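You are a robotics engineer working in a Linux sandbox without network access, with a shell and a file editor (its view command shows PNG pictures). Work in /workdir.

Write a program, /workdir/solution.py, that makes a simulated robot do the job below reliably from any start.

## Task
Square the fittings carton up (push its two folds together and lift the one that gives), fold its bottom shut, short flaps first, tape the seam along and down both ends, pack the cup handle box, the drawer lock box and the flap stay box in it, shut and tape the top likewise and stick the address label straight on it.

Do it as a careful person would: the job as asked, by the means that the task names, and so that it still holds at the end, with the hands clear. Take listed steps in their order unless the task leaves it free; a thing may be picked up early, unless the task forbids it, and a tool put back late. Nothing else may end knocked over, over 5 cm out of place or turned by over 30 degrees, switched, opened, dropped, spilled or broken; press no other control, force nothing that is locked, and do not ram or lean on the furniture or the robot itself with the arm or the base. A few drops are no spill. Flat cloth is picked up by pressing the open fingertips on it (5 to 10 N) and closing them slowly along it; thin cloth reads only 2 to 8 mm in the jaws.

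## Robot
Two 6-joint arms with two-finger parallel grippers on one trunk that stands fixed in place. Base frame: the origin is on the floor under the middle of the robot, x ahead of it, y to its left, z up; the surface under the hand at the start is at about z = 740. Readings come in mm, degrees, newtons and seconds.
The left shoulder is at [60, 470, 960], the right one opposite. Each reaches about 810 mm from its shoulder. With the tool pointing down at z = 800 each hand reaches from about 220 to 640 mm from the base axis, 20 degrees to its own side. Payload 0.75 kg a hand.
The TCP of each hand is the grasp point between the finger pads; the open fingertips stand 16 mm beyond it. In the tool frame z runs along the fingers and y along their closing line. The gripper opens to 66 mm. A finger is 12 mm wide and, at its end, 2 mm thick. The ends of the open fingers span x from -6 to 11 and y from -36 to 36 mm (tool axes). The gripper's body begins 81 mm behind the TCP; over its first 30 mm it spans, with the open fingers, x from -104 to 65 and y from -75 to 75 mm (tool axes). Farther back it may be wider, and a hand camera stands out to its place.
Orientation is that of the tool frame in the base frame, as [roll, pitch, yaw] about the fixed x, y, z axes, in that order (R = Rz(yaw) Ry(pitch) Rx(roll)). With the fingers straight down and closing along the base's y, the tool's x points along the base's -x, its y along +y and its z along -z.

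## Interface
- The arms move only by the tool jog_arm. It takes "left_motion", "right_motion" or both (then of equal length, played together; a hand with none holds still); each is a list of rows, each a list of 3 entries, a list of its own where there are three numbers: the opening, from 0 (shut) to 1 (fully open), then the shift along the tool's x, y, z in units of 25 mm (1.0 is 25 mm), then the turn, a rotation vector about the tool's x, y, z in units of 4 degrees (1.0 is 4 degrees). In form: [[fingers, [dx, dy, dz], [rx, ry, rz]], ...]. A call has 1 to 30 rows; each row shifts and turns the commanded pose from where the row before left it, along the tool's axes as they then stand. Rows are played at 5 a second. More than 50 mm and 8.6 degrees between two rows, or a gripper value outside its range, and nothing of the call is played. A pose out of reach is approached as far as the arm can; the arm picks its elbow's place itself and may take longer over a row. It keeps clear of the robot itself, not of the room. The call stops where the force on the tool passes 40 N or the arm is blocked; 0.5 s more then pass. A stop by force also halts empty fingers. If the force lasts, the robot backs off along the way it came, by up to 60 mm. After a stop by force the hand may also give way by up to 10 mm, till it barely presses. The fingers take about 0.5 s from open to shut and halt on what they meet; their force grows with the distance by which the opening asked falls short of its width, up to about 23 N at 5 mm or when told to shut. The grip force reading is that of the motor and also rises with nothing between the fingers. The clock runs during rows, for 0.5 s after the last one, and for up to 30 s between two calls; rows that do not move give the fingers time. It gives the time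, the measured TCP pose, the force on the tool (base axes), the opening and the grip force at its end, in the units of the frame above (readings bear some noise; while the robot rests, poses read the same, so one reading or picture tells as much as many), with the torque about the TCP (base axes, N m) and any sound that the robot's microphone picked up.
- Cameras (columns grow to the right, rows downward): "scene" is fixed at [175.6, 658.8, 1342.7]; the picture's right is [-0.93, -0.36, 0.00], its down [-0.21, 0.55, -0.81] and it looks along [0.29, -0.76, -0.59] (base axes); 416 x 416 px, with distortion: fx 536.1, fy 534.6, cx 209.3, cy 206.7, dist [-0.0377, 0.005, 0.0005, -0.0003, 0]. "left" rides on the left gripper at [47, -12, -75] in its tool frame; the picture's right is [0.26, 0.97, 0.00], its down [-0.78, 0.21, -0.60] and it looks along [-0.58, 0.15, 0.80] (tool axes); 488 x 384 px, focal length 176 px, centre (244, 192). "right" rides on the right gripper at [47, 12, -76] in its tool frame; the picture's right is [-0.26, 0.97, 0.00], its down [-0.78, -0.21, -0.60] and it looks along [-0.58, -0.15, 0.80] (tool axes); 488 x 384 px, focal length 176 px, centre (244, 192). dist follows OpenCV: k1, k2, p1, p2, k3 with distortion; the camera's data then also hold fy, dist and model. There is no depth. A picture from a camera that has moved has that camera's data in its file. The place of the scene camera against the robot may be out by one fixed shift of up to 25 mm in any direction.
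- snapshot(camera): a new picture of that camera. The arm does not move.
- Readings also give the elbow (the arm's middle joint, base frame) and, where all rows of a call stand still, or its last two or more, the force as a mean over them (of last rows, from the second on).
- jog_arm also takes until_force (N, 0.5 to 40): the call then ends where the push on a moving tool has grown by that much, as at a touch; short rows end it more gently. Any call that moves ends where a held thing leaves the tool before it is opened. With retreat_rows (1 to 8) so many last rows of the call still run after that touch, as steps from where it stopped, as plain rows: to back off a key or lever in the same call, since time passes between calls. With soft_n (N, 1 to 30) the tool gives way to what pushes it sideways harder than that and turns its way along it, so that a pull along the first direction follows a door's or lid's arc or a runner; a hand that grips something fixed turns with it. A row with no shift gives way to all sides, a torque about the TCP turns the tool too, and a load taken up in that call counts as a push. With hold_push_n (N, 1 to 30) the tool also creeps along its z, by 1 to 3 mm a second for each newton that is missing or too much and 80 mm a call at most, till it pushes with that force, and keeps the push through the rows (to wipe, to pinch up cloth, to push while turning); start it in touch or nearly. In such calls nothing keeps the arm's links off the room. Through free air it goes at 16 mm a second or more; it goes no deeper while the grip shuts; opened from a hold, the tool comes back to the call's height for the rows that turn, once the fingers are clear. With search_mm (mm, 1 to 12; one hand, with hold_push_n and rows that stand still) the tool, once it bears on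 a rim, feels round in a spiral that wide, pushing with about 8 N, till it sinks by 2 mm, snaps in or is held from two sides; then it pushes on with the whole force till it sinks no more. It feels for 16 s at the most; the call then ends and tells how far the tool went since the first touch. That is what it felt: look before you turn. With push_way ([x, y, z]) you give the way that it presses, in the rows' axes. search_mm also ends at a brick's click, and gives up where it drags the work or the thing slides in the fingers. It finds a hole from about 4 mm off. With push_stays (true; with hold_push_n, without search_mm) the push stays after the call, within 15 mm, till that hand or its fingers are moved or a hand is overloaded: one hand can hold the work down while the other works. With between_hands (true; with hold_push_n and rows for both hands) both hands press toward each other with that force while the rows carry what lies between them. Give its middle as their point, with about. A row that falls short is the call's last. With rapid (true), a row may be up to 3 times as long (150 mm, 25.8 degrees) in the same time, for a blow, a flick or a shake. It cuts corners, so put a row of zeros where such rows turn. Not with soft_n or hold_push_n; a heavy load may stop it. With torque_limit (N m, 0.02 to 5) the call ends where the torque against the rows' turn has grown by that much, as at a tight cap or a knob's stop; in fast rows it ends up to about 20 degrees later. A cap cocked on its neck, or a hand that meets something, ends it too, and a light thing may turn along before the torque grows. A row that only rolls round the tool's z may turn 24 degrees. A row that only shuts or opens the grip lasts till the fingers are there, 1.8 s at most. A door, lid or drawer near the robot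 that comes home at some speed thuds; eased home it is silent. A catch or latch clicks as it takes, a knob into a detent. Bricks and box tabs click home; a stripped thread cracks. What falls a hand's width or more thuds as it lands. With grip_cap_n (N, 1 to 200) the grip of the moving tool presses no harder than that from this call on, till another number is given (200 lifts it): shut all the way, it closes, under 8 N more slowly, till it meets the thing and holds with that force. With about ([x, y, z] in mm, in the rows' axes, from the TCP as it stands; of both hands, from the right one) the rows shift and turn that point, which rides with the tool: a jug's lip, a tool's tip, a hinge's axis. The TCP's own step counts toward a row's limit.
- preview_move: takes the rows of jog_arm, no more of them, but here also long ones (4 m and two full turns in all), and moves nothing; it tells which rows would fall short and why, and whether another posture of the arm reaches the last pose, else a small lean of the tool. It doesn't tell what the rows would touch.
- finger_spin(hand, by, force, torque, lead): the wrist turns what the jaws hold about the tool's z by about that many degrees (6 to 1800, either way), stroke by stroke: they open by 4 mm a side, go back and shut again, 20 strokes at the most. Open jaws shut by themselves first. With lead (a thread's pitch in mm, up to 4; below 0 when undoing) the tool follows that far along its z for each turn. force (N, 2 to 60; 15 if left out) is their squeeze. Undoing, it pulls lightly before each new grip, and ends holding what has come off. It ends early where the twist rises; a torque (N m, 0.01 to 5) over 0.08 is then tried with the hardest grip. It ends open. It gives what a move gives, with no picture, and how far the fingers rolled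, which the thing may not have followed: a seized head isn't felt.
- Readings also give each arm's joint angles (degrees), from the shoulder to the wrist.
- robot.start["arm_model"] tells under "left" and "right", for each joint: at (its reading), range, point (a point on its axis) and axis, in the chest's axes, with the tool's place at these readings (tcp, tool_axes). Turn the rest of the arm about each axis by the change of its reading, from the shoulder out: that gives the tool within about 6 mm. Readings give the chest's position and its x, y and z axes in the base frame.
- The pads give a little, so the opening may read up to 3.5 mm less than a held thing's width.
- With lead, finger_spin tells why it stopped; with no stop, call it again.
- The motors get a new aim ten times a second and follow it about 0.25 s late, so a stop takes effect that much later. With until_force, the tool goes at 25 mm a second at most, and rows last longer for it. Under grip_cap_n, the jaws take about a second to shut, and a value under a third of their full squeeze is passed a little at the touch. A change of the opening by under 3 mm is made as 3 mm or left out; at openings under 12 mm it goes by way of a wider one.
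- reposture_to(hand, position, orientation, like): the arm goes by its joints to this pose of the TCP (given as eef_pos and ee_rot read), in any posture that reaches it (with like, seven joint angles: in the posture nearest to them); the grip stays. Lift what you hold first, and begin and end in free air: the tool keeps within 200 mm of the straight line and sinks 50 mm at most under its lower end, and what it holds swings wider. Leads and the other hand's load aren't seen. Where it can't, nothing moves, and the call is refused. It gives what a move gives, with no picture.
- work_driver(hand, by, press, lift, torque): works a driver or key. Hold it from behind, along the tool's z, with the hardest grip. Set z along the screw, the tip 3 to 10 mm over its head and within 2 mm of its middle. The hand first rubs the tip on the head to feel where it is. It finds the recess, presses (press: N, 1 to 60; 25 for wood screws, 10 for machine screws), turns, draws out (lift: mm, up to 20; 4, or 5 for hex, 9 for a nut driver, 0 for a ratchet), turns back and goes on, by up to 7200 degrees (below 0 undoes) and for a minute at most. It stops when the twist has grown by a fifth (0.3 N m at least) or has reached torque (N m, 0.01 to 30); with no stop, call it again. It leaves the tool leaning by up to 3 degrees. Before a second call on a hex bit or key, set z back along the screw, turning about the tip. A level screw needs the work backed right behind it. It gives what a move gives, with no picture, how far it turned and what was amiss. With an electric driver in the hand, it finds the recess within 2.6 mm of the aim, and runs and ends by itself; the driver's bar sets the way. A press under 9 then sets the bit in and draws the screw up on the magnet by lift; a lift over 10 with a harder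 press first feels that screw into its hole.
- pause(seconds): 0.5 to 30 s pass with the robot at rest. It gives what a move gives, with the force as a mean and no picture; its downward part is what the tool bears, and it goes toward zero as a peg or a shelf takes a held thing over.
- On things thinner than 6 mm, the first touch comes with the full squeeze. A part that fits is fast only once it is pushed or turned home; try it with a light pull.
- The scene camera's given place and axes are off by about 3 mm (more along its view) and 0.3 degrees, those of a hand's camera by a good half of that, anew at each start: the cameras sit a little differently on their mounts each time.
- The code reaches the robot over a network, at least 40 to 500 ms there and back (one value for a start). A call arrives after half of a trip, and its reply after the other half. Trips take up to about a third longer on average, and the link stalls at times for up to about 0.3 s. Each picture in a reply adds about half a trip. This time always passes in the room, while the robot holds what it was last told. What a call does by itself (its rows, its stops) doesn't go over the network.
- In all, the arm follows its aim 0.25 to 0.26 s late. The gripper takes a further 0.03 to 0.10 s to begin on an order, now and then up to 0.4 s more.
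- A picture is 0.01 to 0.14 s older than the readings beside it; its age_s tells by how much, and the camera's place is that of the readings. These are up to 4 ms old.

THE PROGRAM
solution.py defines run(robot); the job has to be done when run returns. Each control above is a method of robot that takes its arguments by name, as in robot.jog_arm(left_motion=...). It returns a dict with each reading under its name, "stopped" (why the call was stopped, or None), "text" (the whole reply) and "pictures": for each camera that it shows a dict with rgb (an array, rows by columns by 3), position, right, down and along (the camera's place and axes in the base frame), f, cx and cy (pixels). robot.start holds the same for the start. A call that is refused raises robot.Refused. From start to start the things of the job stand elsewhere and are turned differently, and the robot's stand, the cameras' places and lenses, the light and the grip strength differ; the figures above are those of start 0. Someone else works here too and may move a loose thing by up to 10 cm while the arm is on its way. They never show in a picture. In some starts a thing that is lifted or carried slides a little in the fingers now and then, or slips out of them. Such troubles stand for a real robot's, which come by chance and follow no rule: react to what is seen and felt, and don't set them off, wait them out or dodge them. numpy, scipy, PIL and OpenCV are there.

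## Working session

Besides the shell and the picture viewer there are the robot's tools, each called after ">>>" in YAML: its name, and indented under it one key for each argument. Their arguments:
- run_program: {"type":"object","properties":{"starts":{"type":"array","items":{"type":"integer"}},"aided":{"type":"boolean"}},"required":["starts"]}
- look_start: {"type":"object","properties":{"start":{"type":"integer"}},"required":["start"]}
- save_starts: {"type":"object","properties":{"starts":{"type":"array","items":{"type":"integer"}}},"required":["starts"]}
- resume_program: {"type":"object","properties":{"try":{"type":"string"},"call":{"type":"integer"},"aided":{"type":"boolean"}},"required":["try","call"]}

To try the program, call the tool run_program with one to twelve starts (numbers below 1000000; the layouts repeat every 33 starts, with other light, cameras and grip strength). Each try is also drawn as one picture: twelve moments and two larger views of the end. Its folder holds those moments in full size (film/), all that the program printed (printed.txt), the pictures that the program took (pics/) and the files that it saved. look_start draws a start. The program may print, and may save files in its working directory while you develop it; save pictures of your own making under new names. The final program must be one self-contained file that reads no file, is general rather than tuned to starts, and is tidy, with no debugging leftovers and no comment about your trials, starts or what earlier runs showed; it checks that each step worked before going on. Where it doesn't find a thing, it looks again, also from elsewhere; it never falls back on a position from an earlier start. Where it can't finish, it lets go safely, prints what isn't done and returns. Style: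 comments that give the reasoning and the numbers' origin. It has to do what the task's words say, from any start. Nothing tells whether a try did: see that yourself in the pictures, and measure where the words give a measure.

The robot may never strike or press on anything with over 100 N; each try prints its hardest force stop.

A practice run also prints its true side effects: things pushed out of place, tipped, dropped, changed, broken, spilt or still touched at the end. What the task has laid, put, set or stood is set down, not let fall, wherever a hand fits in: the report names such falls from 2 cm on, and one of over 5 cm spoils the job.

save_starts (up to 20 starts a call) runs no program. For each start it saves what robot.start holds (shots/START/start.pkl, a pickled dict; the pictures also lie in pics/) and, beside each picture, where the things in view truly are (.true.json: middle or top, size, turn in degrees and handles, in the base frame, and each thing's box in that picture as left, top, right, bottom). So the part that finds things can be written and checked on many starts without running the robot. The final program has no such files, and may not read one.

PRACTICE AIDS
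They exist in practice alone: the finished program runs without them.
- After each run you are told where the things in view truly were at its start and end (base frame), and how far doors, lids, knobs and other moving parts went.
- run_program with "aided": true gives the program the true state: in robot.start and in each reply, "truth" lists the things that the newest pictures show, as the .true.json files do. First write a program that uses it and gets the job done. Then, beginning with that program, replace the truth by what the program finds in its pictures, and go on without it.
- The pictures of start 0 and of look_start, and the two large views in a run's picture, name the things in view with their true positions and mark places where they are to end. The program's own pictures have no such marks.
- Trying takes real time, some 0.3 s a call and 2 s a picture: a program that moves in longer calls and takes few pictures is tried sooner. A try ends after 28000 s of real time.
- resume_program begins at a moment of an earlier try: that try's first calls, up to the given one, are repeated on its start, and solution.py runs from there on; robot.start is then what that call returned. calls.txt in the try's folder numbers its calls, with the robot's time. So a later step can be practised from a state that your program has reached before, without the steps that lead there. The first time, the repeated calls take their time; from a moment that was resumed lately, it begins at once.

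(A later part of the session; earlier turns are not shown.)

```bash
cd /workdir && wc -l src/* && cat src/5_carton.py
```

```text
    11 src/0_head.py
   391 src/1_motion.py
   209 src/2_sight.py
   310 src/3_things.py
   288 src/4_job.py
   355 src/5_carton.py
   256 src/6_tape.py
   258 src/7_run.py
  2078 total


TOUCH = 746.0   # leaning fingertips touch the table at this height
TAPING_PLACE = (355, -132), 140   # in the middle of the places where the wrists have room for the whole strip


def route(script, arm):
    return [aim for plan, _ in script for aim in plan.get(arm, ())]


def shifted(script, by):
    return [({arm: [aim.moved(by.get(arm, 0)) for aim in aims] for arm, aims in plan.items()}, mm) for plan, mm in script]


class Folder(Bench):
    """Moving and folding the carton. A script is a list of (plan, mm a row): its first plan leads through
    free air to just short of the carton. Scripts depend on the carton's place alone, so they also serve to
    find a place where the hands can do them."""

    guesses = ()      # the states that the carton may be in, if it has been touched since it was last seen
    creased = False   # whether the upper short flaps have been creased
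    holder = None     # the hand that must hold its short flap down
    alarms = 0
    shifts = 0        # how often it has been moved for the step in hand
    cramped = False   # whether there is room for that step only with the margins cut

    def see(self, behind=()):
        """Looks at the carton from both ends."""
        if self.guesses:
            block = self.guesses[0].block()
            target, way = block.at(z=TABLE + max(block.height - 70, 0)), np.clip(wrap(block.yaw - 100, 180) + 100, 70, 135)
            self.views = self.look({arm: self.vantage(arm, target, way + 90 + 90 * arm.side, 40) for arm in self.arms})
            self.carton, self.guesses = find_carton(self.views, *self.guesses, behind=behind), ()
        return self.carton

    def fits(self, script, *arms):
        return script and all(self.clear(aims, "carton") and reachable(arm, aims, 1.5 if self.cramped else 4)
                              for arm in arms or self.arms if (aims := route(script, arm)))

    def suits(self, carton, *scripts):
        """It stands with its middle well on the table but short of the leaflet at the back, touches nothing,
        and the hands can do these scripts."""
        rim, (inside, apart) = carton.block().rim(), (55, 4) if self.cramped else (65 if carton.lying else 80, 8)
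        return (self.near_edge + inside < carton.x < max(self.near_edge + 140, 410)
                and all(thing.distance(rim) > apart for thing in self.obstacles("carton"))
                and all(self.fits(script(carton)) for script in scripts))

    def place_for(self, scripts, xy, yaw):
        """The place nearest to xy that suits, if possible with 8 mm to spare, which is how well the carton can be set down.
        The scripts after the first only save moving it again: they are given up if there is no room for all."""
        @cache
        def suits(dx, dy, by):
            return self.suits(self.carton.put(np.add(xy, (dx, dy)), yaw + by), *scripts)

        places = sorted(product(range(-64, 121, 8), range(-200, 161, 8), (0, 8, -8)), key=lambda place: size(np.multiply(place, (1, 1, 8))))
        for spare, (dx, dy, by) in product((8, 0), places):
            if all(suits(dx + a * spare, dy + b * spare, by) for a, b in ((0, 0), (1, 0), (-1, 0), (0, 1), (0, -1))):
                return self.carton.put(np.add(xy, (dx, dy)), yaw + by)
        return self.place_for(scripts[:-1], xy, yaw) if scripts[1:] else None

    def in_place(self, scripts, xy, yaw, within=12):
        """Whether the carton lies well for these scripts. If not, it is moved towards a place where it does."""
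        carton, shut = self.carton, bool(self.carton.long_left + self.carton.long_right > 20)
        shifts, self.shifts = self.shifts, 0
        for self.cramped in (False, True):
            if abs(wrap(carton.yaw - yaw)) < within and self.suits(carton, *scripts):
                return True
            if goal := self.place_for(scripts + [lambda there: self.sliding(there, there)] * shut, xy, carton.yaw + wrap(yaw - carton.yaw)):
                break
        demand(goal, "there is no room to work on the carton")
        if size(np.subtract(goal, carton)[:3] * (1, 1, 2)) < 4 * shifts:   # it comes no nearer than this
            return True
        self.shifts = shifts + 1
        if carton.shear < 60:
            self.drag_carton(goal)
        elif carton.lying:
            self.carry(goal)
        elif shut:
            self.slide(goal)
        else:
            self.work(self.towing(carton, goal), goal)
        return False

    def begin(self, script, *outcomes):
        """Goes to the beginning of a script and makes sure that the carton is still there."""
        plan = script[0][0]
        self.rest(*(arm for arm in self.arms if arm not in plan))
        self.guesses = (self.carton,)
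        self.body.enter({arm: route(script, arm) for arm in plan})
        self.approach(plan)
        self.check_carton(self.pictures(*plan))
        self.guesses = *outcomes, self.carton

    def check_carton(self, views, behind=()):
        there = still_there(views, self.carton, [*behind, *np.concatenate(feeder_shape(self.feeder[:3]))], self.alarms)
        self.alarms = 0 if there else self.alarms + 1
        demand(there, "the carton has been moved")

    def perform(self, script, **options):
        for plan, mm in script:
            self.move(plan, mm, 5, **options)

    def work(self, script, *outcomes):
        self.begin(script, *outcomes)
        self.perform(script[1:])

    # ---- moving it

    def drag_carton(self, goal):
        """The flat carton is drawn by its top. Two hands turn it by 50 degrees at a time;
        if the left one can't reach, the right one fetches it."""
        carton, by = self.carton, np.clip(goal.yaw - self.carton.yaw, -50, 50)
        top, goal = TABLE + 10, goal._replace(yaw=carton.yaw + by)
        middles = {share: carton.towards(goal, share).middle for share in np.linspace(0, 1, 5)}
        routes = {arm: self.pressing(arm, [middle + 100 * arm.side * heading(90 + by * (share - 0.5)) for share, middle in middles.items()],
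                                     top, tilts=(30, 45, 55, 15)) for arm in self.arms}
        if not all(routes.values()):
            routes, goal = {self.right: self.pressing(self.right, middles.values(), top)}, goal._replace(yaw=carton.yaw)
            demand(routes[self.right], "the carton is out of reach")
        self.begin([({arm: [aims[0].moved(Z * 90)] for arm, aims in routes.items()}, 35)], goal)
        self.drag(routes, 5)

    def sliding(self, carton, goal):
        """With its long flaps folded it has no handle: the fingers stand astride two opposite corners,
        half way up the walls, or near their top where the arms' plate is in the way."""
        def corner(arm, share, out=0, up=0):
            there, (tilt, camera_up) = carton.towards(goal, share), leans[arm]
            reach = (there.u * LONG + diagonal * SHORT * heading(there.yaw - there.shear)) * arm.side / 2
            return Aim(there.middle + reach + unit(reach) * (out - 11) + Z * (up + height), lean(-unit(reach), tilt, camera_up), 30)

        for height, diagonal in product((-10, 35), (1, -1)):
            options = {arm: product((40, 25, 55), (False, True)) for arm in self.arms}
            leans = {arm: next(options[arm]) for arm in self.arms}
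            while all(leans.values()):
                script = [(self.both(corner, (0, 22, 130), (0, 22)), 30), (self.both(corner, (0,)), 8),
                          (self.both(corner, *zip(np.linspace(0, 1, 7)[1:])), 12), (self.both(corner, (1, 22)), 12),
                          (self.both(corner, (1, 22, 130)), 35)]
                unfit = [arm for arm in self.arms if not self.fits(script, arm)]
                if not unfit:
                    return script
                leans.update({arm: next(options[arm], None) for arm in unfit})
        return None

    def slide(self, goal):
        """In one go, or else to a stage from which the hands can take it on by its other corners."""
        stages = [self.carton.towards(goal._replace(x=goal.x + out / share), share) for out in (0, 15, 30) for share in (1, 0.6, 0.3, 0.05)]
        scripts = [(stage, script) for stage in stages if self.suits(stage) and (script := self.sliding(self.carton, stage))]
        demand(scripts, "the carton's corners are out of reach")
        stage, script = next(((stage, script) for stage, script in scripts if self.sliding(stage, goal)), scripts[0])
        self.work(script, stage)

    def towing(self, carton, goal):
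        """The right hand pinches the near long flap. That turns an open carton without shearing it."""
        def pinch(share, up, gap):
            there = carton.towards(goal, share)
            return Aim(there.top - there.n * 77 + Z * (42 + up), lean(there.u, tilt), gap)

        for tilt in (0, 15, 30):
            script = [({self.right: [pinch(*station) for station in stations]}, mm) for stations, mm in (
                ([(0, 75, 40), (0, 45, 40)], 35), ([(0, 0, 40)], 15), ([(0, 0, 0)] * 3, 15),
                ([(share, 0.5, 0) for share in np.linspace(0, 1, 7)[1:]], 15), ([(1, 0, 33)] * 3, 15), ([(1, 70, 33)], 30))]
            if self.fits(script):
                break
        return script

    def carrying(self, carton, goal, rolls, lifts, hold):
        """The open fingertips of both hands clamp the short walls, `hold` off their middle, and carry the carton
        or roll it about the line between them, just clear of the table. The hands come in `lifts` off the level;
        from about 15 degrees on they hold far less well."""
        corners = np.concatenate(carton.parts()) - carton.middle - hold
        end = goal.middle + turn(Z, goal.yaw - carton.yaw) @ turn(carton.u, rolls[1] - rolls[0]) @ hold

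        def clamp(arm, share, up, apart, force=0):
            roll, lift = (a + (b - a) * share for a, b in (rolls, lifts))
            u, lowest = carton.towards(goal, share).u, (corners @ turn(carton.u, roll - rolls[0])[2]).min()
            p = point((carton.middle + hold) * (1 - share) + end * share, TABLE - lowest + up)
            return Aim(p + u * arm.side * apart, turn(u, roll) @ lean(-u * arm.side, 90 - lift), JAWS, -u * arm.side * force)

        return [(self.both(clamp, (0, 80, 150), (0, 0, 135)), 35),
                (self.both(clamp, (0, 0, 116), (0, 0, 112, 15)), 8),
                (self.both(clamp, *((share, 12, 112, 15) for share in np.linspace(0, 1, 7))), 12),
                (self.both(clamp, (1, 0, 112, 15)), 6),
                (self.both(clamp, (1, 0, 112), (1, 0, 140)), 10),
                (self.both(clamp, (1, 110, 170)), 35)]

    def carry(self, goal):
        """The lying tube is clamped wherever on its walls the hands can get at it. If they can't,
        the right one's open fingertips push it to the left, which also straightens it."""
        carton, roll = self.carton, 90 if self.carton.lower_shut else -90
        for self.cramped, lift, off in product((False, True), (0, 12, -12), (0, 18, -18, 34, -34)):
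            if self.fits(script := self.carrying(carton, goal, (roll, roll), (lift, lift), 25 * Z + off * carton.n)):
                return self.work(script, goal)
        pushing = [Aim(point(carton.middle - Y * out, z), lean(Y, 50), JAWS) for out, z in ((170, 920), (155, 790), (70, 790), (110, 790))]
        self.work([({self.right: pushing[:2]}, 35), ({self.right: pushing[2:]}, 10), ({self.right: pushing[:1]}, 35)],
                  carton._replace(y=carton.y + 45))

    def rolled(self, carton):
        """A quarter turn: the tube onto its top flaps, and once its bottom is taped, back and over onto that."""
        if carton.lying:
            return carton._replace(lying=0, shear=90, yaw=90)
        return Carton(carton.x, carton.y, 90, lying=1, lower_shut=1)

    def rolling(self, carton, goal=None):
        """Fingertips spread along the 150 mm of the walls hold the open tube square; across them, it would fold up.
        When it lies it is held high, for the fingers' rail then stands on end."""
        hold = carton.lying * (25 * Z + 20 * carton.lower_shut * carton.n)
        first = -90 if carton.lying and not carton.lower_shut else 90
        return self.carrying(carton, goal or self.rolled(carton), (first, 0), (0, 12), hold)

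    def roll(self):
        if self.in_place([self.rolling], (320, -165), 90):
            carton, rolled = self.carton, self.rolled(self.carton)
            # As it is stood up, it is also taken as far as can be towards the middle, where the flaps are folded.
            goals = [rolled.put((max(315, self.near_edge + 92), y), 90) for y in np.arange(-40, carton.y, -20) if carton.lying]
            goal = next((goal for goal in goals if self.suits(goal) and self.fits(self.rolling(carton, goal))), rolled)
            self.work(self.rolling(carton, goal), goal)

    # ---- squaring it

    def squaring(self, carton):
        """The left fingertips hold one fold on the table, the right ones push against the other and lift it.
        The creases spring back by 45 degrees, so the walls are bent on to their stop at 135: the hands keep
        squeezing the two folds together while the carton rocks up on the fold between them."""
        u, first = carton.u, max(carton.shear - 5, 0)
        held = point(carton, TOUCH + 1.5) + u * (112 + 75 * cos(carton.shear))
        pivot = point(held - u * 222, 744)

        def press(arm, angle, inwards, up=0):
            if arm is self.left:
                return Aim(held - u * min(inwards if angle == first else 10, 10) + Z * up, lean(-u, 48), JAWS)
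            return Aim(pivot + Z * (max(151 * sin(angle), 3.5) + up) + u * (inwards - 151 * cos(angle)), lean(u, 40), JAWS)

        def squeeze(arm, angle, rocked, lift, inwards=3, up=0):
            wall, foot = Z * sin(angle - rocked) - u * cos(angle - rocked), pivot - 12 * u - Z
            folds = foot + 222 * (u * cos(rocked) + Z * sin(rocked)) + 7 * wall, foot + 150 * wall
            along = unit(folds[1] - folds[0]) * inwards
            if arm is self.left:
                R = lean(-u, 90 - lift)
                return Aim(folds[0] + along + 6 * R[:, 0] + Z * up, R, JAWS)
            return Aim(folds[1] - along + Z * up / 3, lean(u, 40 + 0.7 * rocked), JAWS)

        lifting = ((10, 20), (20, 20), (30, 20), (40, 15), (50, 5), (70, 0), (85, 0), (97, 0))
        return [(self.both(press, (first, -14, 120), (first, -14, 25)), 35),
                (self.both(press, (first, -14)), 8),
                (self.both(press, (first, 10)), 5),
                (self.both(press, *(station for station in lifting if station[0] > first)), 8),
                (self.both(squeeze, (104, 6, 33), (112, 12, 22), (122, 17, 12), (132, 21, 6), (137, 22, 5, 8)), 7),
                (self.both(squeeze, (125, 15, 14), (112, 7, 28), (100, 1, 38), (90, 0, 40, 0), (84, 0, 40, -10)), 7),
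                (self.both(squeeze, (84, 0, 40, -55, 150)), 35)]

    def square(self):
        def opened(carton, shear=83, slid=55):   # it slides to the right as it is rocked
            return carton.put(point(carton, 0) + carton.u * (75 * (cos(carton.shear) - cos(shear)) - slid), carton.yaw)._replace(shear=shear)

        if self.in_place([self.squaring, lambda there: self.rolling(opened(there))], (335, -225), 90, within=6):
            script = self.squaring(self.carton)
            self.begin(script, opened(self.carton), opened(self.carton, 35, 12))
            if self.carton.shear < 15:
                # The folds are only 7 mm thick, so the fingertips feel for the table.
                # Then they keep just off it: leaning as they do, they would dig in.
                self.bear({arm: aims[0] for arm, aims in script[1][0].items()}, 3)
                script = shifted(script, {arm: Z * (self.body.pose(arm)[0][2] - TOUCH) for arm in self.arms})
                self.approach({arm: [aims[0].moved(Z * 8), aims[0].moved(Z)] for arm, aims in script[1][0].items()}, mm=5)
            self.perform(script[2:] if self.carton.shear < 15 else script[1:])

    def truing(self, carton):
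        """Fingers astride the two sharp corners of the standing tube push these together, 12 degrees past square."""
        def corner(arm, off, out=0, up=0):
            diagonal = carton.u * (LONG + SHORT * sin(off)) + carton.n * SHORT * cos(off) * (1 if carton.shear < 90 else -1)
            way = unit(diagonal) * arm.side
            return Aim(carton.middle + way * (size(diagonal) / 2 - 10 + out) + Z * (28 + up), lean(-way, 62), 30)

        off = abs(carton.shear - 90)
        return [(self.both(corner, (off, 50, 90), (off, 35)), 35),
                (self.both(corner, (off,), (-12,), (0, 10)), 6),
                (self.both(corner, (0, 35), (0, 60, 100)), 30)]

    def true_up(self):
        if self.in_place([self.truing], (345, -150), 120 if self.carton.shear < 90 else 60):
            self.work(self.truing(self.carton), self.carton._replace(shear=90))

    # ---- folding the flaps

    def folding_short(self, carton):
        """Each hand's inner finger folds a short flap in. A flap springs back to about half the angle that it was
        bent to, so the jaws then straddle the wall and pinch the flap against it: from 165 degrees it ends level."""
        def straddle(arm, out, up, gap=56, tilt=0, push=np.zeros(2)):
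            way = carton.u * arm.side
            R = turn(np.cross(Z, way), tilt)
            return Aim(carton.middle + way * out + Z * (HINGE_SHORT + up) + R @ way * gap / 2, R @ lean(carton.n, 0), gap,
                       -way * push[0] - Z * push[1])

        def fold(arm, angle):
            far, face = 50 - angle / 8, np.array([cos(angle), sin(angle)])
            return straddle(arm, *(111 - far * sin(angle), far * cos(angle)) + 4 * face, 56, 18 - angle / 7, 3 * face)

        return [(self.both(straddle, (160, 110, 56, 18), (140, 55, 56, 18)), 35),
                (self.both(straddle, (121, 50, 56, 18)), 10),
                (self.both(fold, *zip(range(15, 91, 15))), 10),
                (self.both(straddle, (71, -10), (71, -33)), 8),
                (self.both(straddle, (86, -33, 30), *[(99, -33, 14)] * 3), 4),
                (self.both(straddle, (71, -33), (71, -33), (71, 37), (100, 110, 56, 20)), 10)]

    def fold_short_flaps(self):
        if self.in_place([self.folding_short], (325, -60), 90):
            script = self.folding_short(self.carton)
            self.begin(script, self.carton._replace(short=88))
            self.perform(script[1:-1])
            # A box in its way keeps a flap from being creased far enough: then the jaws stay wider.
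            widest = max(self.arms, key=self.body.gap)
            self.holder = widest if self.body.gap(widest) > 18 else None
            self.perform(script[-1:])
            self.creased = True

    def folding_long(self, carton):
        """Both long flaps at once, so that the pushes cancel: they take 7 N each, and the carton weighs about 1 N.
        But a short flap that stands over 8 degrees high jams them. Then one hand holds that flap level, and the
        carton with it, while the other folds a long flap over it and holds that for the second one."""
        holder, other = self.holder, self.arms[self.holder is self.left]

        def on_flap(arm, angle, force, far, off=4):
            out = carton.n * arm.side
            way, face = Z * cos(angle) - out * sin(angle), out * cos(angle) + Z * sin(angle)
            return Aim(carton.middle + Z * HINGE_LONG + out * 77 + way * far + face * (off + angle / 30), lean(-Y * arm.side, 45), 0, -face * force)

        def fold(arms, *stations):
            return {arm: [on_flap(arm, *station) for station in stations] for arm in arms}

        def folding(*arms):
            return [(fold(arms, (angle, 7.5 * min(angle / 12, 1), 64 - angle / 10)), 6) for angle in (0, 10, 18, 27, 38, 50, 63, 77, 90)]

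        def hold(*stations):
            return {holder: [Aim(carton.middle + (80 * carton.u + 25 * carton.n) * holder.side + Z * (HINGE_SHORT + 2 + up),
                                 lean(-carton.u * holder.side, 25), 0, -force * Z) for up, force in stations]}

        ready = (0, 0, 125, 30), (0, 0, 62, 30)
        leaving = fold(self.arms, (90, 5, 55), (75, 4, 55), (60, 2, 55), (40, 0, 55, 8), (30, 0, 70, 40)), 10
        if not holder:
            return [(fold(self.arms, *ready), 35), *folding(*self.arms), leaving]
        return [(hold((110, 0), (45, 0)) | fold([other], *ready), 35), (hold((15, 0), (0, 18)), 6),
                *folding(other), (fold([other], (90, 18, 55)), 6),
                (hold((0, 0), (110, 0)), 20), (fold([holder], *ready), 35), *folding(holder), leaving]

    def fold_long_flaps(self):
        """The carton is first turned to where it will be taped, for with these flaps folded it is harder to move."""
        if self.in_place([self.folding_long, self.taping], *TAPING_PLACE):
            script, n, extra = self.folding_long(self.carton), self.carton.n, 0.0
            self.begin(script, self.carton._replace(long_left=47, long_right=47))
            for plan, mm in script[1:]:
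                self.move({arm: [aim._replace(push=aim.push - n * extra * (arm is self.left) * (aim.push @ n < -1)) for aim in aims]
                           for arm, aims in plan.items()}, mm)
                # The left arm is pushed across its first joint, which is soft: it adds 0.14 N for each mm that it trails.
                extra += 0.14 * self.body.lag(self.left) @ n * (self.left.aim.push @ n < -1)
                self.creased = abs(self.body.force(self.right) @ n) < 18
                demand(self.creased, "the long flaps jam on the short ones")
```

```bash
cd /workdir && cat src/0_head.py src/4_job.py src/7_run.py
```

```text
"""Makes up the fittings carton, packs three boxes in it, tapes it and labels it.

The hands first survey the table. Marks that both cameras see give the errors of the joints' readings, so
that all later moves are made in the true base frame. Things are found by laying the outlines of their
shapes over the colours in the pictures.

From then on the program looks at the carton, does the step that its state calls for, and looks again: so
each step is checked by the next look, and after a slip or a shove the work goes on from what is there.

Lengths are in mm, angles in degrees, forces in newtons. The sizes of things are measured on the things.
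"""


# ---------------------------------------------------------------- the job

# Survey poses: the tips' place, the way and angle of the lean, and a roll about the fingers. Between
# them every joint turns widely, and both cameras see the leaflet, the boxes and the carton.
SURVEY = {"left": [((300, 230, 980), 0, -12, 0), ((400, 330, 970), -75, 40, 0), ((450, 150, 940), -100, 25, -30),
                   ((350, 30, 950), -10, 35, 0), ((300, 120, 1000), 30, 20, 20), ((430, 200, 1010), -30, -5, 0)],
          "right": [((300, -300, 980), 0, -12, 0), ((420, -470, 970), 60, 35, 0), ((470, -300, 950), 100, 25, 30),
                    ((340, -240, 950), 15, 35, 0), ((300, -400, 1000), -25, 15, -20), ((430, -480, 1010), 20, -5, 0)]}
REST = {"left": (310, 330, 1000.0), "right": (310, -450, 1000.0)}
DEPTH, OFF_MIDDLE = 25.0, 12.0   # the fingertips on a box: below its top, and from its middle when it is packed
PLATE = Block(60, 0, 0, 240, 1300, 150)   # the arms' base plate, with the 20 mm that the robot keeps from it


def gaze(target, way, tilt, far):
    """The fingers point at the target: the camera sees best along them."""
    R = lean(heading(way), tilt)
    return Aim(target - R @ (20, 0, far), R, JAWS)


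def reachable(arm, aims, room=5):
    aims = [aims] if isinstance(aims, Aim) else aims
    return any(arm.follow(q, aims[1:]) > room for q in arm.solve(*aims[0][:2]))


class Hands:
    """Ways of moving and looking that all the steps share."""

    plate = PLATE

    def __init__(self, robot):
        self.body = Body(robot)
        self.left, self.right = self.arms = self.body.arms
        self.move, self.rise = self.body.move, self.body.rise

    def both(self, pose, *stations):
        """The plan that takes each arm through pose(arm, *station) for each station."""
        return {arm: [pose(arm, *station) for station in stations] for arm in self.arms}

    def approach(self, plan, **options):
        """Through free air to the plan's first aims, and on through the rest, ready for exact work."""
        self.body.enter(plan)
        if any(len(aims) > 1 for aims in plan.values()):
            self.move(plan, **options)
        demand(max(size(self.body.lag(arm)) for arm in plan) < 22, "something is in the hand's way")
        self.body.trim(*plan)

    def settle(self, arm):
        """In free air: friction leaves a hand up to 5 mm off its aim, which is asked for again till it is there."""
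        for _ in range(3):
            if size(self.body.lag(arm)) > 1.5:
                self.body.trim(arm)
                self.move({arm: arm.aim})

    def bear(self, plan, force):
        """From 9 mm above its aim each hand sinks till it presses with this force; gives how far above the aim
        that is. Fingertips that can't slide are stiff, 4 N for each mm, so no picture is exact enough for it."""
        free, heights = {arm: self.body.force(arm)[2] for arm in plan}, dict.fromkeys(plan, 9.0)
        for _ in range(14):
            self.move({arm: aim.moved(Z * heights[arm]) for arm, aim in plan.items()}, 8)
            missing = {arm: force - self.body.force(arm)[2] + free[arm] for arm in plan}
            if max(missing.values()) < 0:
                return heights
            for arm in plan:
                heights[arm] -= np.clip(missing[arm] / 3, 1.5, 4) * (missing[arm] >= 0)
        raise Hitch("there is nothing under the fingertips")

    def look(self, plan):
        self.body.enter(plan)
        return self.pictures(*plan)

    def vantage(self, arm, target, way, tilt, far=210):
        """The pose for a look at the target that comes nearest to this way and tilt."""
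        for back, (swing, by) in product((0, 80, 160), sorted(product(range(-60, 61, 15), range(-20, 51, 10)), key=size)):
            aim = gaze(target, way + swing, tilt + by, far + back)
            if reachable(arm, aim, 10):
                return aim
        raise Hitch(f"the {arm.name} hand can't get a look at {target.round()}")

    def pictures(self, *arms):
        return [self.body.picture(arm) for arm in arms]

    def grip(self, arm, gap=0):
        self.move({arm: arm.aim.opened(gap)}, rest=3)

    def rest(self, *arms):
        """Up, and out of the way of the other arm."""
        for arm in arms:
            self.rise(arm)
        self.body.enter({arm: Aim(np.array(REST[arm.name]), lean(X, 0), JAWS) for arm in arms})

    def withdraw(self):
        """After a hitch: lets go, and backs out along the fingers."""
        for arm in self.arms:
            self.body.reckon(arm)
            arm.load, arm.trim = (0.0, np.zeros(3)), np.zeros(6)
        for way_out, arm in product((lambda arm: self.grip(arm, min(JAWS, self.body.gap(arm) + 25)),
                                     lambda arm: self.move({arm: arm.aim.moved(Z * 15 - arm.aim.R[:, 2] * 50)}, mm=12),
                                     self.rest), self.arms):
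            with suppress(Hitch):
                way_out(arm)

    def attempt(self, step, *arguments, tries=4):
        """Every step begins by looking, so after a hitch it can simply be begun again. The robot keeps off its
        plate by its readings, which are out by a centimetre: where it objects, the plate is given more room."""
        for tries_left in range(tries - 1, -1, -1):
            try:
                return step(*arguments)
            except Hitch as hitch:
                print(f"{step.__name__.replace('_', ' ')}: {hitch}")
                self.plate = self.plate._replace(x=self.plate.x + 8) if "robot's body" in str(hitch) else PLATE
                self.withdraw()
                if not tries_left:
                    raise


class Bench(Hands):
    """What is known of the things on the table, and the handling of the small boxes."""

    kerb = 165   # boxes to the left of this leave the hands all the room that they can use; it gives way on a narrow table

    def survey(self):
        views = self.pictures(*self.arms)
        for poses in zip(SURVEY["left"], SURVEY["right"]):
            views += self.look({arm: Aim(np.array(p, float), lean(heading(way), tilt) @ turn(Z, roll))
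                                for arm, (p, way, tilt, roll) in zip(self.arms, poses)})
        demand(calibrate(self.arms, views) > 40, "too little is to be seen to check the arms by")
        for arm in self.arms:
            self.body.reckon(arm)
        self.near_edge, self.left_edge = find_table(views)
        self.feeder = find_feeder(views[::2], (self.near_edge + 120, 780), (-100, self.left_edge - 40))
        self.carton = find_flat_carton(views[1::2])
        self.gun = find_gun(views[1::2], self.carton)
        self.boxes = {colour: find_box(views[2::2], colour, self.screen) for colour in BOXES}

    @property
    def screen(self):
        """What is left out of a picture when a box is looked for: the feeder hides them, and the gun is red too."""
        return [*np.concatenate(feeder_shape(self.feeder[:3])), *(block.corners() for block in self.gun.blocks())]

    def sweep(self, arm):
        """Views of this arm's side of the table, for a thing that isn't where it was."""
        self.rest(*self.arms)
        return [view for p, way, tilt, roll in SURVEY[arm.name]
                for view in self.look({arm: Aim(np.array(p, float) + Z * 60, lean(heading(way), tilt) @ turn(Z, roll))})]

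    def obstacles(self, *but):
        """All that stands on the table but the named things. The flat carton is in no hand's way."""
        label = Block(*self.feeder.at(-70)[:2], self.feeder.yaw, 28, 76, 76)
        carton = [self.carton.block()] if self.carton.lower_shut and "carton" not in but else []
        return [self.feeder, label, *self.gun.blocks(), *carton] + [box for colour, box in self.boxes.items() if colour not in but]

    def clear(self, aims, *but):
        points = hand(aims)
        return all(thing.distance(points) > 4 for thing in [self.plate, *self.obstacles(*but)])

    def drag(self, routes, force=7):
        """Presses the shut fingertips on a thing's top and draws it along the routes."""
        self.approach({arm: [aims[0].moved(Z * 90), aims[0].moved(Z * 25)] for arm, aims in routes.items()})
        heights = self.bear({arm: aims[0] for arm, aims in routes.items()}, 4)
        self.move({arm: [aim._replace(push=force * (0.4 * unit(aims[-1].p - aims[0].p + 1e-3) - Z)).moved(Z * heights[arm]) for aim in aims]
                   for arm, aims in routes.items()}, 14, 5)
        self.move({arm: [Aim(arm.aim.p + Z * up, arm.aim.R) for up in (8, 90)] for arm in routes}, 20)

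    def pressing(self, arm, places, top, but="carton", tilts=(15, 0, -20, 30, 45, 55)):
        """Aims for dragging through these places, leaning no more than need be; None if there are none."""
        for tilt, swing in product(tilts, (0, 25, -25, 50, -50)):
            aims = [Aim(point(xy, top), lean(heading(bearing(point(xy, 0) - arm.shoulder) + swing), tilt), 0) for xy in places]
            if reachable(arm, [aims[0].moved(Z * 90), *aims, aims[-1].moved(Z * 90)]) and self.clear(aims, but):
                return aims
        return None

    # ---- boxes

    def grip_on(self, box, way, offset, tilt=0, slack=20):
        """Jaws across the box, `offset` from its middle along `way`."""
        way = heading(box.yaw + way)
        return Aim(point(box.at() + way * offset, TABLE + box.height - DEPTH), lean(way, tilt), min(JAWS, box.width + slack))

    def can_grip(self, aim, *gone):
        return self.clear([aim], *gone) and reachable(self.left, [aim.moved(Z * 120), aim])

    def grips(self, colour, box):
        return ((way, offset, tilt, slack) for slack, tilt, offset, way in product((20, 9), (0, 20, 35), (0, 20, -20), (0, 180))
                if self.can_grip(self.grip_on(box, way, offset, tilt, slack), colour))

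    def packing_grips(self, colour, box, margin=0):
        """The ways in which it can be gripped for packing, when the carton stands by and the boxes before it are gone."""
        gone = list(BOXES)[:list(BOXES).index(colour) + 1]
        carton = self.carton if self.carton.lower_shut else Carton(max(305, self.near_edge + 90), 10, 90, lower_shut=1)
        return [way for way in (0, 180) if self.can_grip(aim := self.grip_on(box, way, OFF_MIDDLE, 0, 20 + 2 * margin), *gone)
                and carton.block().distance(hand([aim])) > 4 + margin]

    def locate(self, colour):
        """Looks at a box from above its last place, and for it if it isn't there."""
        box = self.boxes[colour]
        views = self.look({self.left: self.vantage(self.left, box.at(), bearing(box.at() - self.left.shoulder), 10, 190)})
        try:
            self.boxes[colour] = find_box(views, colour, self.screen)
        except Hitch:
            self.boxes[colour] = find_box(self.sweep(self.left), colour, self.screen)

    def take(self, colour, *grip):
        """Grips a box, after a last look from just above it."""
        arm, box = self.left, self.boxes[colour]
        self.rise(arm, 880)
        self.approach({arm: [self.grip_on(box, *grip).moved(Z * up) for up in (120, 70)]})
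        seen = self.boxes[colour] = find_box(self.pictures(arm), colour, self.screen, box)
        demand(size(np.subtract(seen, box)[:3]) < 15, f"the {BOX_NAMES[colour]} has been moved")
        aim = self.grip_on(seen, *grip)
        self.approach({arm: aim.moved(Z * 32)}, mm=15)
        self.move({arm: aim}, mm=8, until_force=20)
        self.grip(arm)
        demand(abs(self.body.gap(arm) - box.width + 2) < 5, f"the {BOX_NAMES[colour]} isn't in the jaws")

    def parking(self, colour):
        """Places on the left of the table, clear of the hands' work on the carton. The nearest come first,
        but a row that is filled from the near edge on leaves the most room for the others."""
        box = self.boxes[colour]
        spots = [box._replace(x=x, y=y, yaw=yaw) for x in np.arange(260, 640, 15) for y in np.arange(155, 420, 15) for yaw in (0, 45, 90, 135)]
        spots.sort(key=lambda spot: size(np.subtract(spot, box)[:2]) + spot.x + abs(spot.yaw - 90) / 2)
        for self.kerb in range(self.kerb, 119, -15):
            if found := list(islice((spot for spot in spots if self.parked(colour, spot, 6)), 12)):
                return found
        return []

    def parked(self, colour, box, margin=0):
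        """It lies beyond the kerb, can be gripped when its turn comes, and leaves room to grip those before it."""
        rim, before = box.rim(), [self.boxes[other] for other in list(self.boxes)[:list(self.boxes).index(colour)]]
        return (rim[:, 1].min() > self.kerb + margin and box.y < self.left_edge - 25 - margin and box.x > self.near_edge + 25 + margin
                and all(thing.distance(rim) > 15 + 2 * margin for thing in self.obstacles(colour))
                and self.packing_grips(colour, box, margin)
                and all(box.distance(hand([self.grip_on(other, way, OFF_MIDDLE)])) > 4 + margin
                        for other in before if other.y > self.kerb for way in (0, 180)))

    def park(self, colour):
        """Sets a box aside. One that the fingers can't get round is first drawn out by its top."""
        self.locate(colour)
        for _ in range(5):
            box = self.boxes[colour]
            if self.parked(colour, box):
                return
            spots = self.parking(colour)
            demand(spots, f"there is no room for the {BOX_NAMES[colour]}")
            for spot, grip, by in product(spots, self.grips(colour, box), (0, 180)):
                spot = spot._replace(yaw=spot.yaw + by)
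                start, end = self.grip_on(box, *grip), self.grip_on(spot, *grip)
                passed = [thing.height for thing in self.obstacles(colour)
                          if thing.distance(np.linspace(box.at(), spot.at(), 12)) < 70]
                route = [aim.moved(Z * up).opened(0) for aim, up in zip((start, start, end, end), (0, *[max(passed, default=12) + 15] * 2, 12))]
                passing = [Aim(*between(*route[1:3], share), box.width) for share in np.linspace(0, 1, 7)]
                if self.can_grip(end, colour) and self.clear(passing, colour) and reachable(self.left, [start.moved(Z * 120), *route]):
                    self.take(colour, *grip)
                    self.boxes[colour] = box._replace(x=(box.x + spot.x) / 2, y=(box.y + spot.y) / 2)
                    self.move({self.left: route[1:]}, mm=25, holding=box.width)
< truncated lines 268-271 >
...self.boxes[colour] = spot
                    self.boxes[colour] = find_box(self.pictures(self.left), colour, self.screen, spot)
                    break
            else:
                self.draw_out(colour)
        demand(self.parked(colour, self.boxes[colour]), f"the {BOX_NAMES[colour]} is still in the way")

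    def draw_out(self, colour):
        """Either hand draws it to the nearest place where the left one can grip it, if need be pushing the carton."""
        box = self.boxes[colour]
        for avoided, far, way, arm in product(([self.carton.block()], []), (40, 80, 120, 160), range(0, 360, 20), self.arms):
            places = np.linspace(box.at(), box.at() + far * heading(way), 5)
            goal, swept = box._replace(x=places[-1, 0], y=places[-1, 1]), np.concatenate([box.rim() + place - box.at() for place in places[1:]])
            if (goal.x > self.near_edge + 20 and goal.y < self.left_edge - 30
                    and all(thing.distance(swept) > 3 for thing in self.obstacles(colour) + avoided)
                    and len(list(islice(self.grips(colour, goal), 4))) == 4
                    and (aims := self.pressing(arm, places - 8 * heading(way), TABLE + box.height, colour))):
                self.rest(*self.arms)
                self.drag({arm: aims}, 8)
                self.boxes[colour] = goal
                self.rest(self.right)
                return self.locate(colour)
        raise Hitch(f"the {BOX_NAMES[colour]} can't be got at")

    def clear_the_way(self):
        for colour in sorted(self.boxes, key=lambda colour: size(self.boxes[colour].at() - (250, 300, TABLE))):
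            if not self.parked(colour, self.boxes[colour]):
                with suppress(Hitch):   # then the work on the carton has to go round it
                    self.attempt(self.park, colour)


# The short flaps swing down to 55 from the carton's middle, so two boxes lie side by side within that, and the
# third on top of them. For each: how far along the carton it is lowered and where it is then pushed to, how far
# across it the fingertips are, the height of what it rests on, and the hand's tilt, which lifts its housing
# over the long flap. The box is let go with its lower end on the floor.
PACKING = {"red": (27, 27, 32, 747, 25), "blue": (-30, -19, 32, 747, 25), "green": (0, 0, 15, 787, 8)}


class Job(Taper):
    taped = labelled = False
    centrings = 0

    def __init__(self, robot):
        super().__init__(robot)
        self.boxes, self.carton = {}, None

    def stowing(self, carton, colour):
        box, (first, last, across, floor, tilt) = self.boxes[colour], PACKING[colour]
        height = floor + (box.length / 2 + OFF_MIDDLE) * sin(tilt) + (box.height - DEPTH) * cos(tilt)

        def at(along, up=0, gap=0):   # rolled so that the fingers' rail stays between the short flaps
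            R = turn(carton.n, (along - last) / 4) @ lean(carton.n, 25 if up > 100 else tilt)
            return Aim(point(carton.middle + along * carton.u + across * carton.n, height + up), R, gap)

        above, free = at(first, 985 - height), box.width + 8
        return [({self.left: aims}, mm) for aims, mm in (
            ([Aim(above.p + 220 * carton.u, lean(heading(-40), 0), 0), above], 30), ([at(first, 45)], 15), ([at(first, 8)], 6),
            ([at(first, 2), at(last), at(last, -6), at(last, -6)], 4), ([at(last, -6, free)] * 3, 6), ([at(last, 985 - height, free)], 20))]

    def look_inside(self, colour):
        """The box, if it is in the carton. Both short flaps show from above, which places the carton best along its length."""
        carton, arm = self.carton, self.left
        self.rest(self.right)
        self.rise(arm, 944)
        views = self.look({arm: self.vantage(arm, carton.middle, bearing(carton.n), 5, 150)})
        self.carton = carton.put(carton.middle + carton.u * ((find_carton(views, carton).middle - carton.middle) @ carton.u), carton.yaw)
        with suppress(Hitch):
            box = find_box(views, colour, self.screen, floor=PACKING[colour][3])
            return box if carton.block().distance(box.at()) == 0 else None

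    def stow(self, colour):
        arm = self.left
        self.rest(arm)
        self.locate(colour)
        if not self.packing_grips(colour, self.boxes[colour]):
            self.park(colour)
        box, script = self.boxes[colour], self.stowing(self.carton, colour)
        self.body.enter({self.right: self.vantage(self.right, self.carton.middle, 90, 45, 350)})
        self.take(colour, min(self.packing_grips(colour, box), key=lambda way: abs(wrap(box.yaw + way + 20))), OFF_MIDDLE)
        grip, (outside, above), self.guesses = arm.aim, script[0][0][arm], (self.carton,)
        try:
            self.move({arm: [grip.moved(Z * 90), outside, above]}, 30, holding=box.width)
            self.body.trim(arm)
            tips, axes = self.body.pose(arm)
            held = tips + (CORNERS * (box.length + 20, box.width, box.height) + (OFF_MIDDLE, 0, box.height / 2 - DEPTH)) @ axes.T
            self.check_carton(self.pictures(*self.arms), [held])
            for plan, mm in script[1:3]:
                self.move(plan, mm, holding=box.width)
                self.settle(arm)
        except Hitch:
            if self.body.gap(arm) > box.width - 9:
                self.rise(arm, 985)
                self.move({arm: [outside, grip.moved(Z * 90), grip.moved(Z * 15)]}, 25)
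                self.move({arm: grip}, 5)
            raise
        self.perform(script[3:])

    def centre(self, box):
        """The top box has 8 mm to spare from either short flap: it is gripped again and moved to the middle."""
        arm, carton = self.left, self.carton
        way = heading(carton.yaw - 90 + wrap(box.yaw - carton.yaw + 90, 180))
        grip = Aim(box.at(z=765 + box.height) + way * (22 - (box.at() - carton.middle) @ carton.n), lean(way, 15), JAWS)
        goal = Aim(point(carton.middle + 22 * carton.n, grip.p[2]), lean(carton.n, 15), 0)
        self.guesses = (carton,)
        self.approach({arm: [grip.moved(Z * 140), grip.moved(Z * 30)]}, mm=15)
        self.move({arm: grip}, 8)
        self.grip(arm)
        self.move({arm: [grip.moved(Z * 6).opened(0), goal.moved(Z * 6)]}, 4)
        self.settle(arm)
        self.move({arm: [goal, *[goal.opened(JAWS)] * 3]}, 4)
        self.move({arm: goal.moved(Z * 140).opened(JAWS)}, 20)

    def pack(self):
        colour = next(iter(self.boxes))
        if self.in_place([*(partial(self.stowing, colour=other) for other in self.boxes), self.folding_short], (305, -20), 90):
            box, carton = self.look_inside(colour), self.carton
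            if not box:
                self.stow(colour)
            elif colour == "green" and 3.5 < abs((box.at() - carton.middle) @ carton.u) < 25 and self.centrings < 3:
                self.centrings += 1
                self.centre(box)
            else:
                del self.boxes[colour]

    def peeling(self, pitch, side):
        way = heading(self.feeder.yaw)
        end = self.feeder.at(-83, 0, 815)
        return [({self.left: [pinch(end + along * way + up * Z, way, tilt, gap, side) for along, up, tilt, gap in stations]}, mm) for stations, mm in (
            ([(-60, 70, pitch + 10, 26), (-25, 10, pitch, 26)], 35), ([(-10, 0, pitch, 26), (14, -1, pitch, 26)], 8),
            ([(14, -1, pitch, 0)] * 4, 8), ([(-15, 5, pitch, 0)], 5), ([(-50, 50, pitch, 0), (-70, 130, 30, 0)], 8))]

    def labelling(self, carton, side, off_middle):
        way = -carton.u
        end = carton.top + 33 * carton.n + (57 - off_middle) * way

        def lay(angle, up=0, gap=0, back=0):
            return pinch(end - way * (100 * cos(angle) + back) + Z * (100 * sin(angle) + up), way, 50, gap, side)

        def dab(along, up, force=0, gap=0):
            return Aim(end - along * way + up * Z, lean(heading(carton.yaw - 35), 35), gap, -force * Z)

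        return [({self.left: [lay(60, 50), lay(60, 30)], self.right: [dab(-70, 90), dab(-50, 60)]}, 35),
                ({self.left: [lay(angle) for angle in (60, 48, 30, 15, 7)]}, 6),
                ({self.right: [dab(15, 28), dab(15, 12), dab(15, 2)]}, 10),
                ({self.left: [lay(7, 0, 13)] * 3 + [lay(7, 2, 13, 35)]}, 4),
                ({self.left: [lay(7, 80, 13, 90)]}, 30),
                # Pressed down point by point, for rubbing would drag the carton along.
                ({self.right: [dab(*station, gap) for gap, alongs in ((0, (15, 45, 75, 105)), (40, range(96, 17, -13))) for along in alongs
                               for station in ((along, 12, 0), (along, 3, 6), (along, 3, 6), (along, 12, 0))]}, 10),
                ({self.right: [dab(0, 90)]}, 30)]

    def labelling_that_fits(self, carton, side):
        """The leaflet shows the label in the middle of a long flap; where room is short it goes nearer to the left hand."""
        return next(filter(self.fits, (self.labelling(carton, side, off) for off in ((0, 15, 30) if self.cramped else (0,)))), None)

    def peels(self):
        """The pitches and sides from which the left hand can take the label, and the room that it needs for each."""
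        routes = {(pitch, side): route(self.peeling(pitch, side), self.left) for pitch in (20, 27, 35, 42) for side in (1, -1)}
        return {way: hand(aims) for room in (15, 3) for way, aims in routes.items()
                if reachable(self.left, aims, room) and self.plate.distance(hand(aims)) > 4}

    def see_feeder(self):
        arm, feeder = self.left, self.feeder
        self.rest(*self.arms)
        views = self.look({arm: self.vantage(arm, feeder.at(-40, 0, 815), feeder.yaw, 15, 150)})
        self.feeder = find_feeder(views, (feeder.x - 110, feeder.x + 110), (feeder.y - 110, feeder.y + 110))
        return label_on_feeder(views[0], self.feeder)

    def peel(self, pitch, side):
        arm, script = self.left, self.peeling(pitch, side)
        self.body.enter({arm: route(script, arm)})
        self.approach(script[0][0], mm=20)
        self.perform(script[1:])

    def offer(self, side):
        """Brings the label over the carton. It can't be put down meanwhile, so after a hitch the hand keeps hold of it."""
        for _ in range(4):
            with suppress(Hitch):
                script = self.labelling_that_fits(self.carton, side) or self.labelling(self.carton, side, 0)
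                self.body.enter({arm: route(script, arm) for arm in self.arms})
                self.approach(script[0][0])
                views = self.pictures(*self.arms)
                held = self.left.aim.p + (CORNERS * (100, 70, 130) + 55 * Z) @ self.left.aim.R.T
                if still_there(views, self.carton, [held]):
                    return script
                self.carton = find_carton(views, self.carton, behind=[held])
            self.cramped = True
            self.rise(self.left)
        raise Hitch("the label can't be brought over the carton")

    def stick(self, side):
        script, self.guesses = self.offer(side), (self.carton,)
        self.perform(script[1:2])
        *above, touch = script[2][0][self.right]
        self.approach({self.right: above}, mm=10)
        self.perform(shifted(script[3:], {self.right: Z * self.bear({self.right: touch}, 4)[self.right]}))

    def label(self):
        if not self.see_feeder():
            raise Failure("the address label is lost")
        peels = self.peels()

        def way_past(carton):
            return next((way for way, swept in peels.items() if carton.block().distance(swept) > 8
                         and self.labelling_that_fits(carton, way[1])), None)

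        def labelling(carton):
            return (way := way_past(carton)) and self.labelling_that_fits(carton, way[1])

        demand(peels, "the address label is out of reach")
        if way_past(self.carton) or self.in_place([labelling], (340, -150), 120):
            pitch, side = way_past(self.carton) or max(peels, key=lambda way: self.carton.block().distance(peels[way]))
            self.peel(pitch, side)
            self.stick(side)
            carton = self.see(behind=[self.carton.top + CORNERS * (170, 130, 2) @ turn(Z, self.carton.yaw).T])
            skew = label_skew(self.views, carton)
            if abs(skew) > 5:
                print(f"The label is {abs(skew):.0f} degrees off straight.")
            self.labelled = True

    def put_gun_back(self):
        self.rest(*self.arms)
        self.shift_gun(self.gun_home)
        self.rest(self.right)

    def next_step(self):
        """What the carton, as it is seen, needs next."""
        carton, self.grasp = self.see(), self.usual_grasp
        if carton.lying:
            self.taped, self.creased, self.strips = False, False, 0
            return self.square if carton.shear < 70 else self.roll
        if carton.lower_shut and self.boxes:
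            return self.pack
        if carton.short < 45 or not self.creased:
            return self.true_up if abs(carton.shear - 90) > 16 else self.fold_short_flaps   # these square it from 15 degrees off
        if min(carton.long_left, carton.long_right) < 20:
            return self.fold_long_flaps
        self.taped = self.taped or self.is_taped()
        if not self.taped:
            return self.tape
        if not carton.lower_shut:
            return self.roll
        return None if self.labelled else self.label

    def undone(self):
        if not (self.carton and self.carton.lower_shut):
            yield "squaring, shutting and taping the carton's bottom"
        yield from (f"packing the {BOX_NAMES[colour]}" for colour in self.boxes or (() if self.carton else BOXES))
        if not (self.carton and self.carton.lower_shut and self.taped):
            yield "shutting and taping the top"
        yield "putting the tape gun back" if self.labelled else "the label"

    def prepare(self):
        self.attempt(self.survey)
        self.clear_the_way()
        if self.gun.y > STAND.y + 20:
            self.rest(*self.arms)
            self.attempt(self.shift_gun, STAND)
        self.rest(*self.arms)
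        self.guesses = (self.carton,)

    def finish(self):
        for _ in range(60):
            step = self.attempt(self.next_step)
            if not step:
                return self.attempt(self.put_gun_back)
            try:
                self.attempt(step, tries=1)
                self.plate = PLATE
            except Hitch:
                self.guesses = self.guesses or (self.carton,)
        raise Hitch("too many steps have gone wrong")


def pinch(p, way, pitch, gap, side):
    """The fingers point along `way` and down by the pitch, one above the other."""
    return Aim(p, frame(way * cos(pitch) - Z * sin(pitch), side * np.cross(Z, way)), gap)


def run(robot):
    job = Job(robot)
    try:
        job.prepare()
        job.finish()
    except (Hitch, Failure) as trouble:
        job.withdraw()
        print(f"Stopped, for {trouble}. Not done: {', '.join(job.undone())}.")
```

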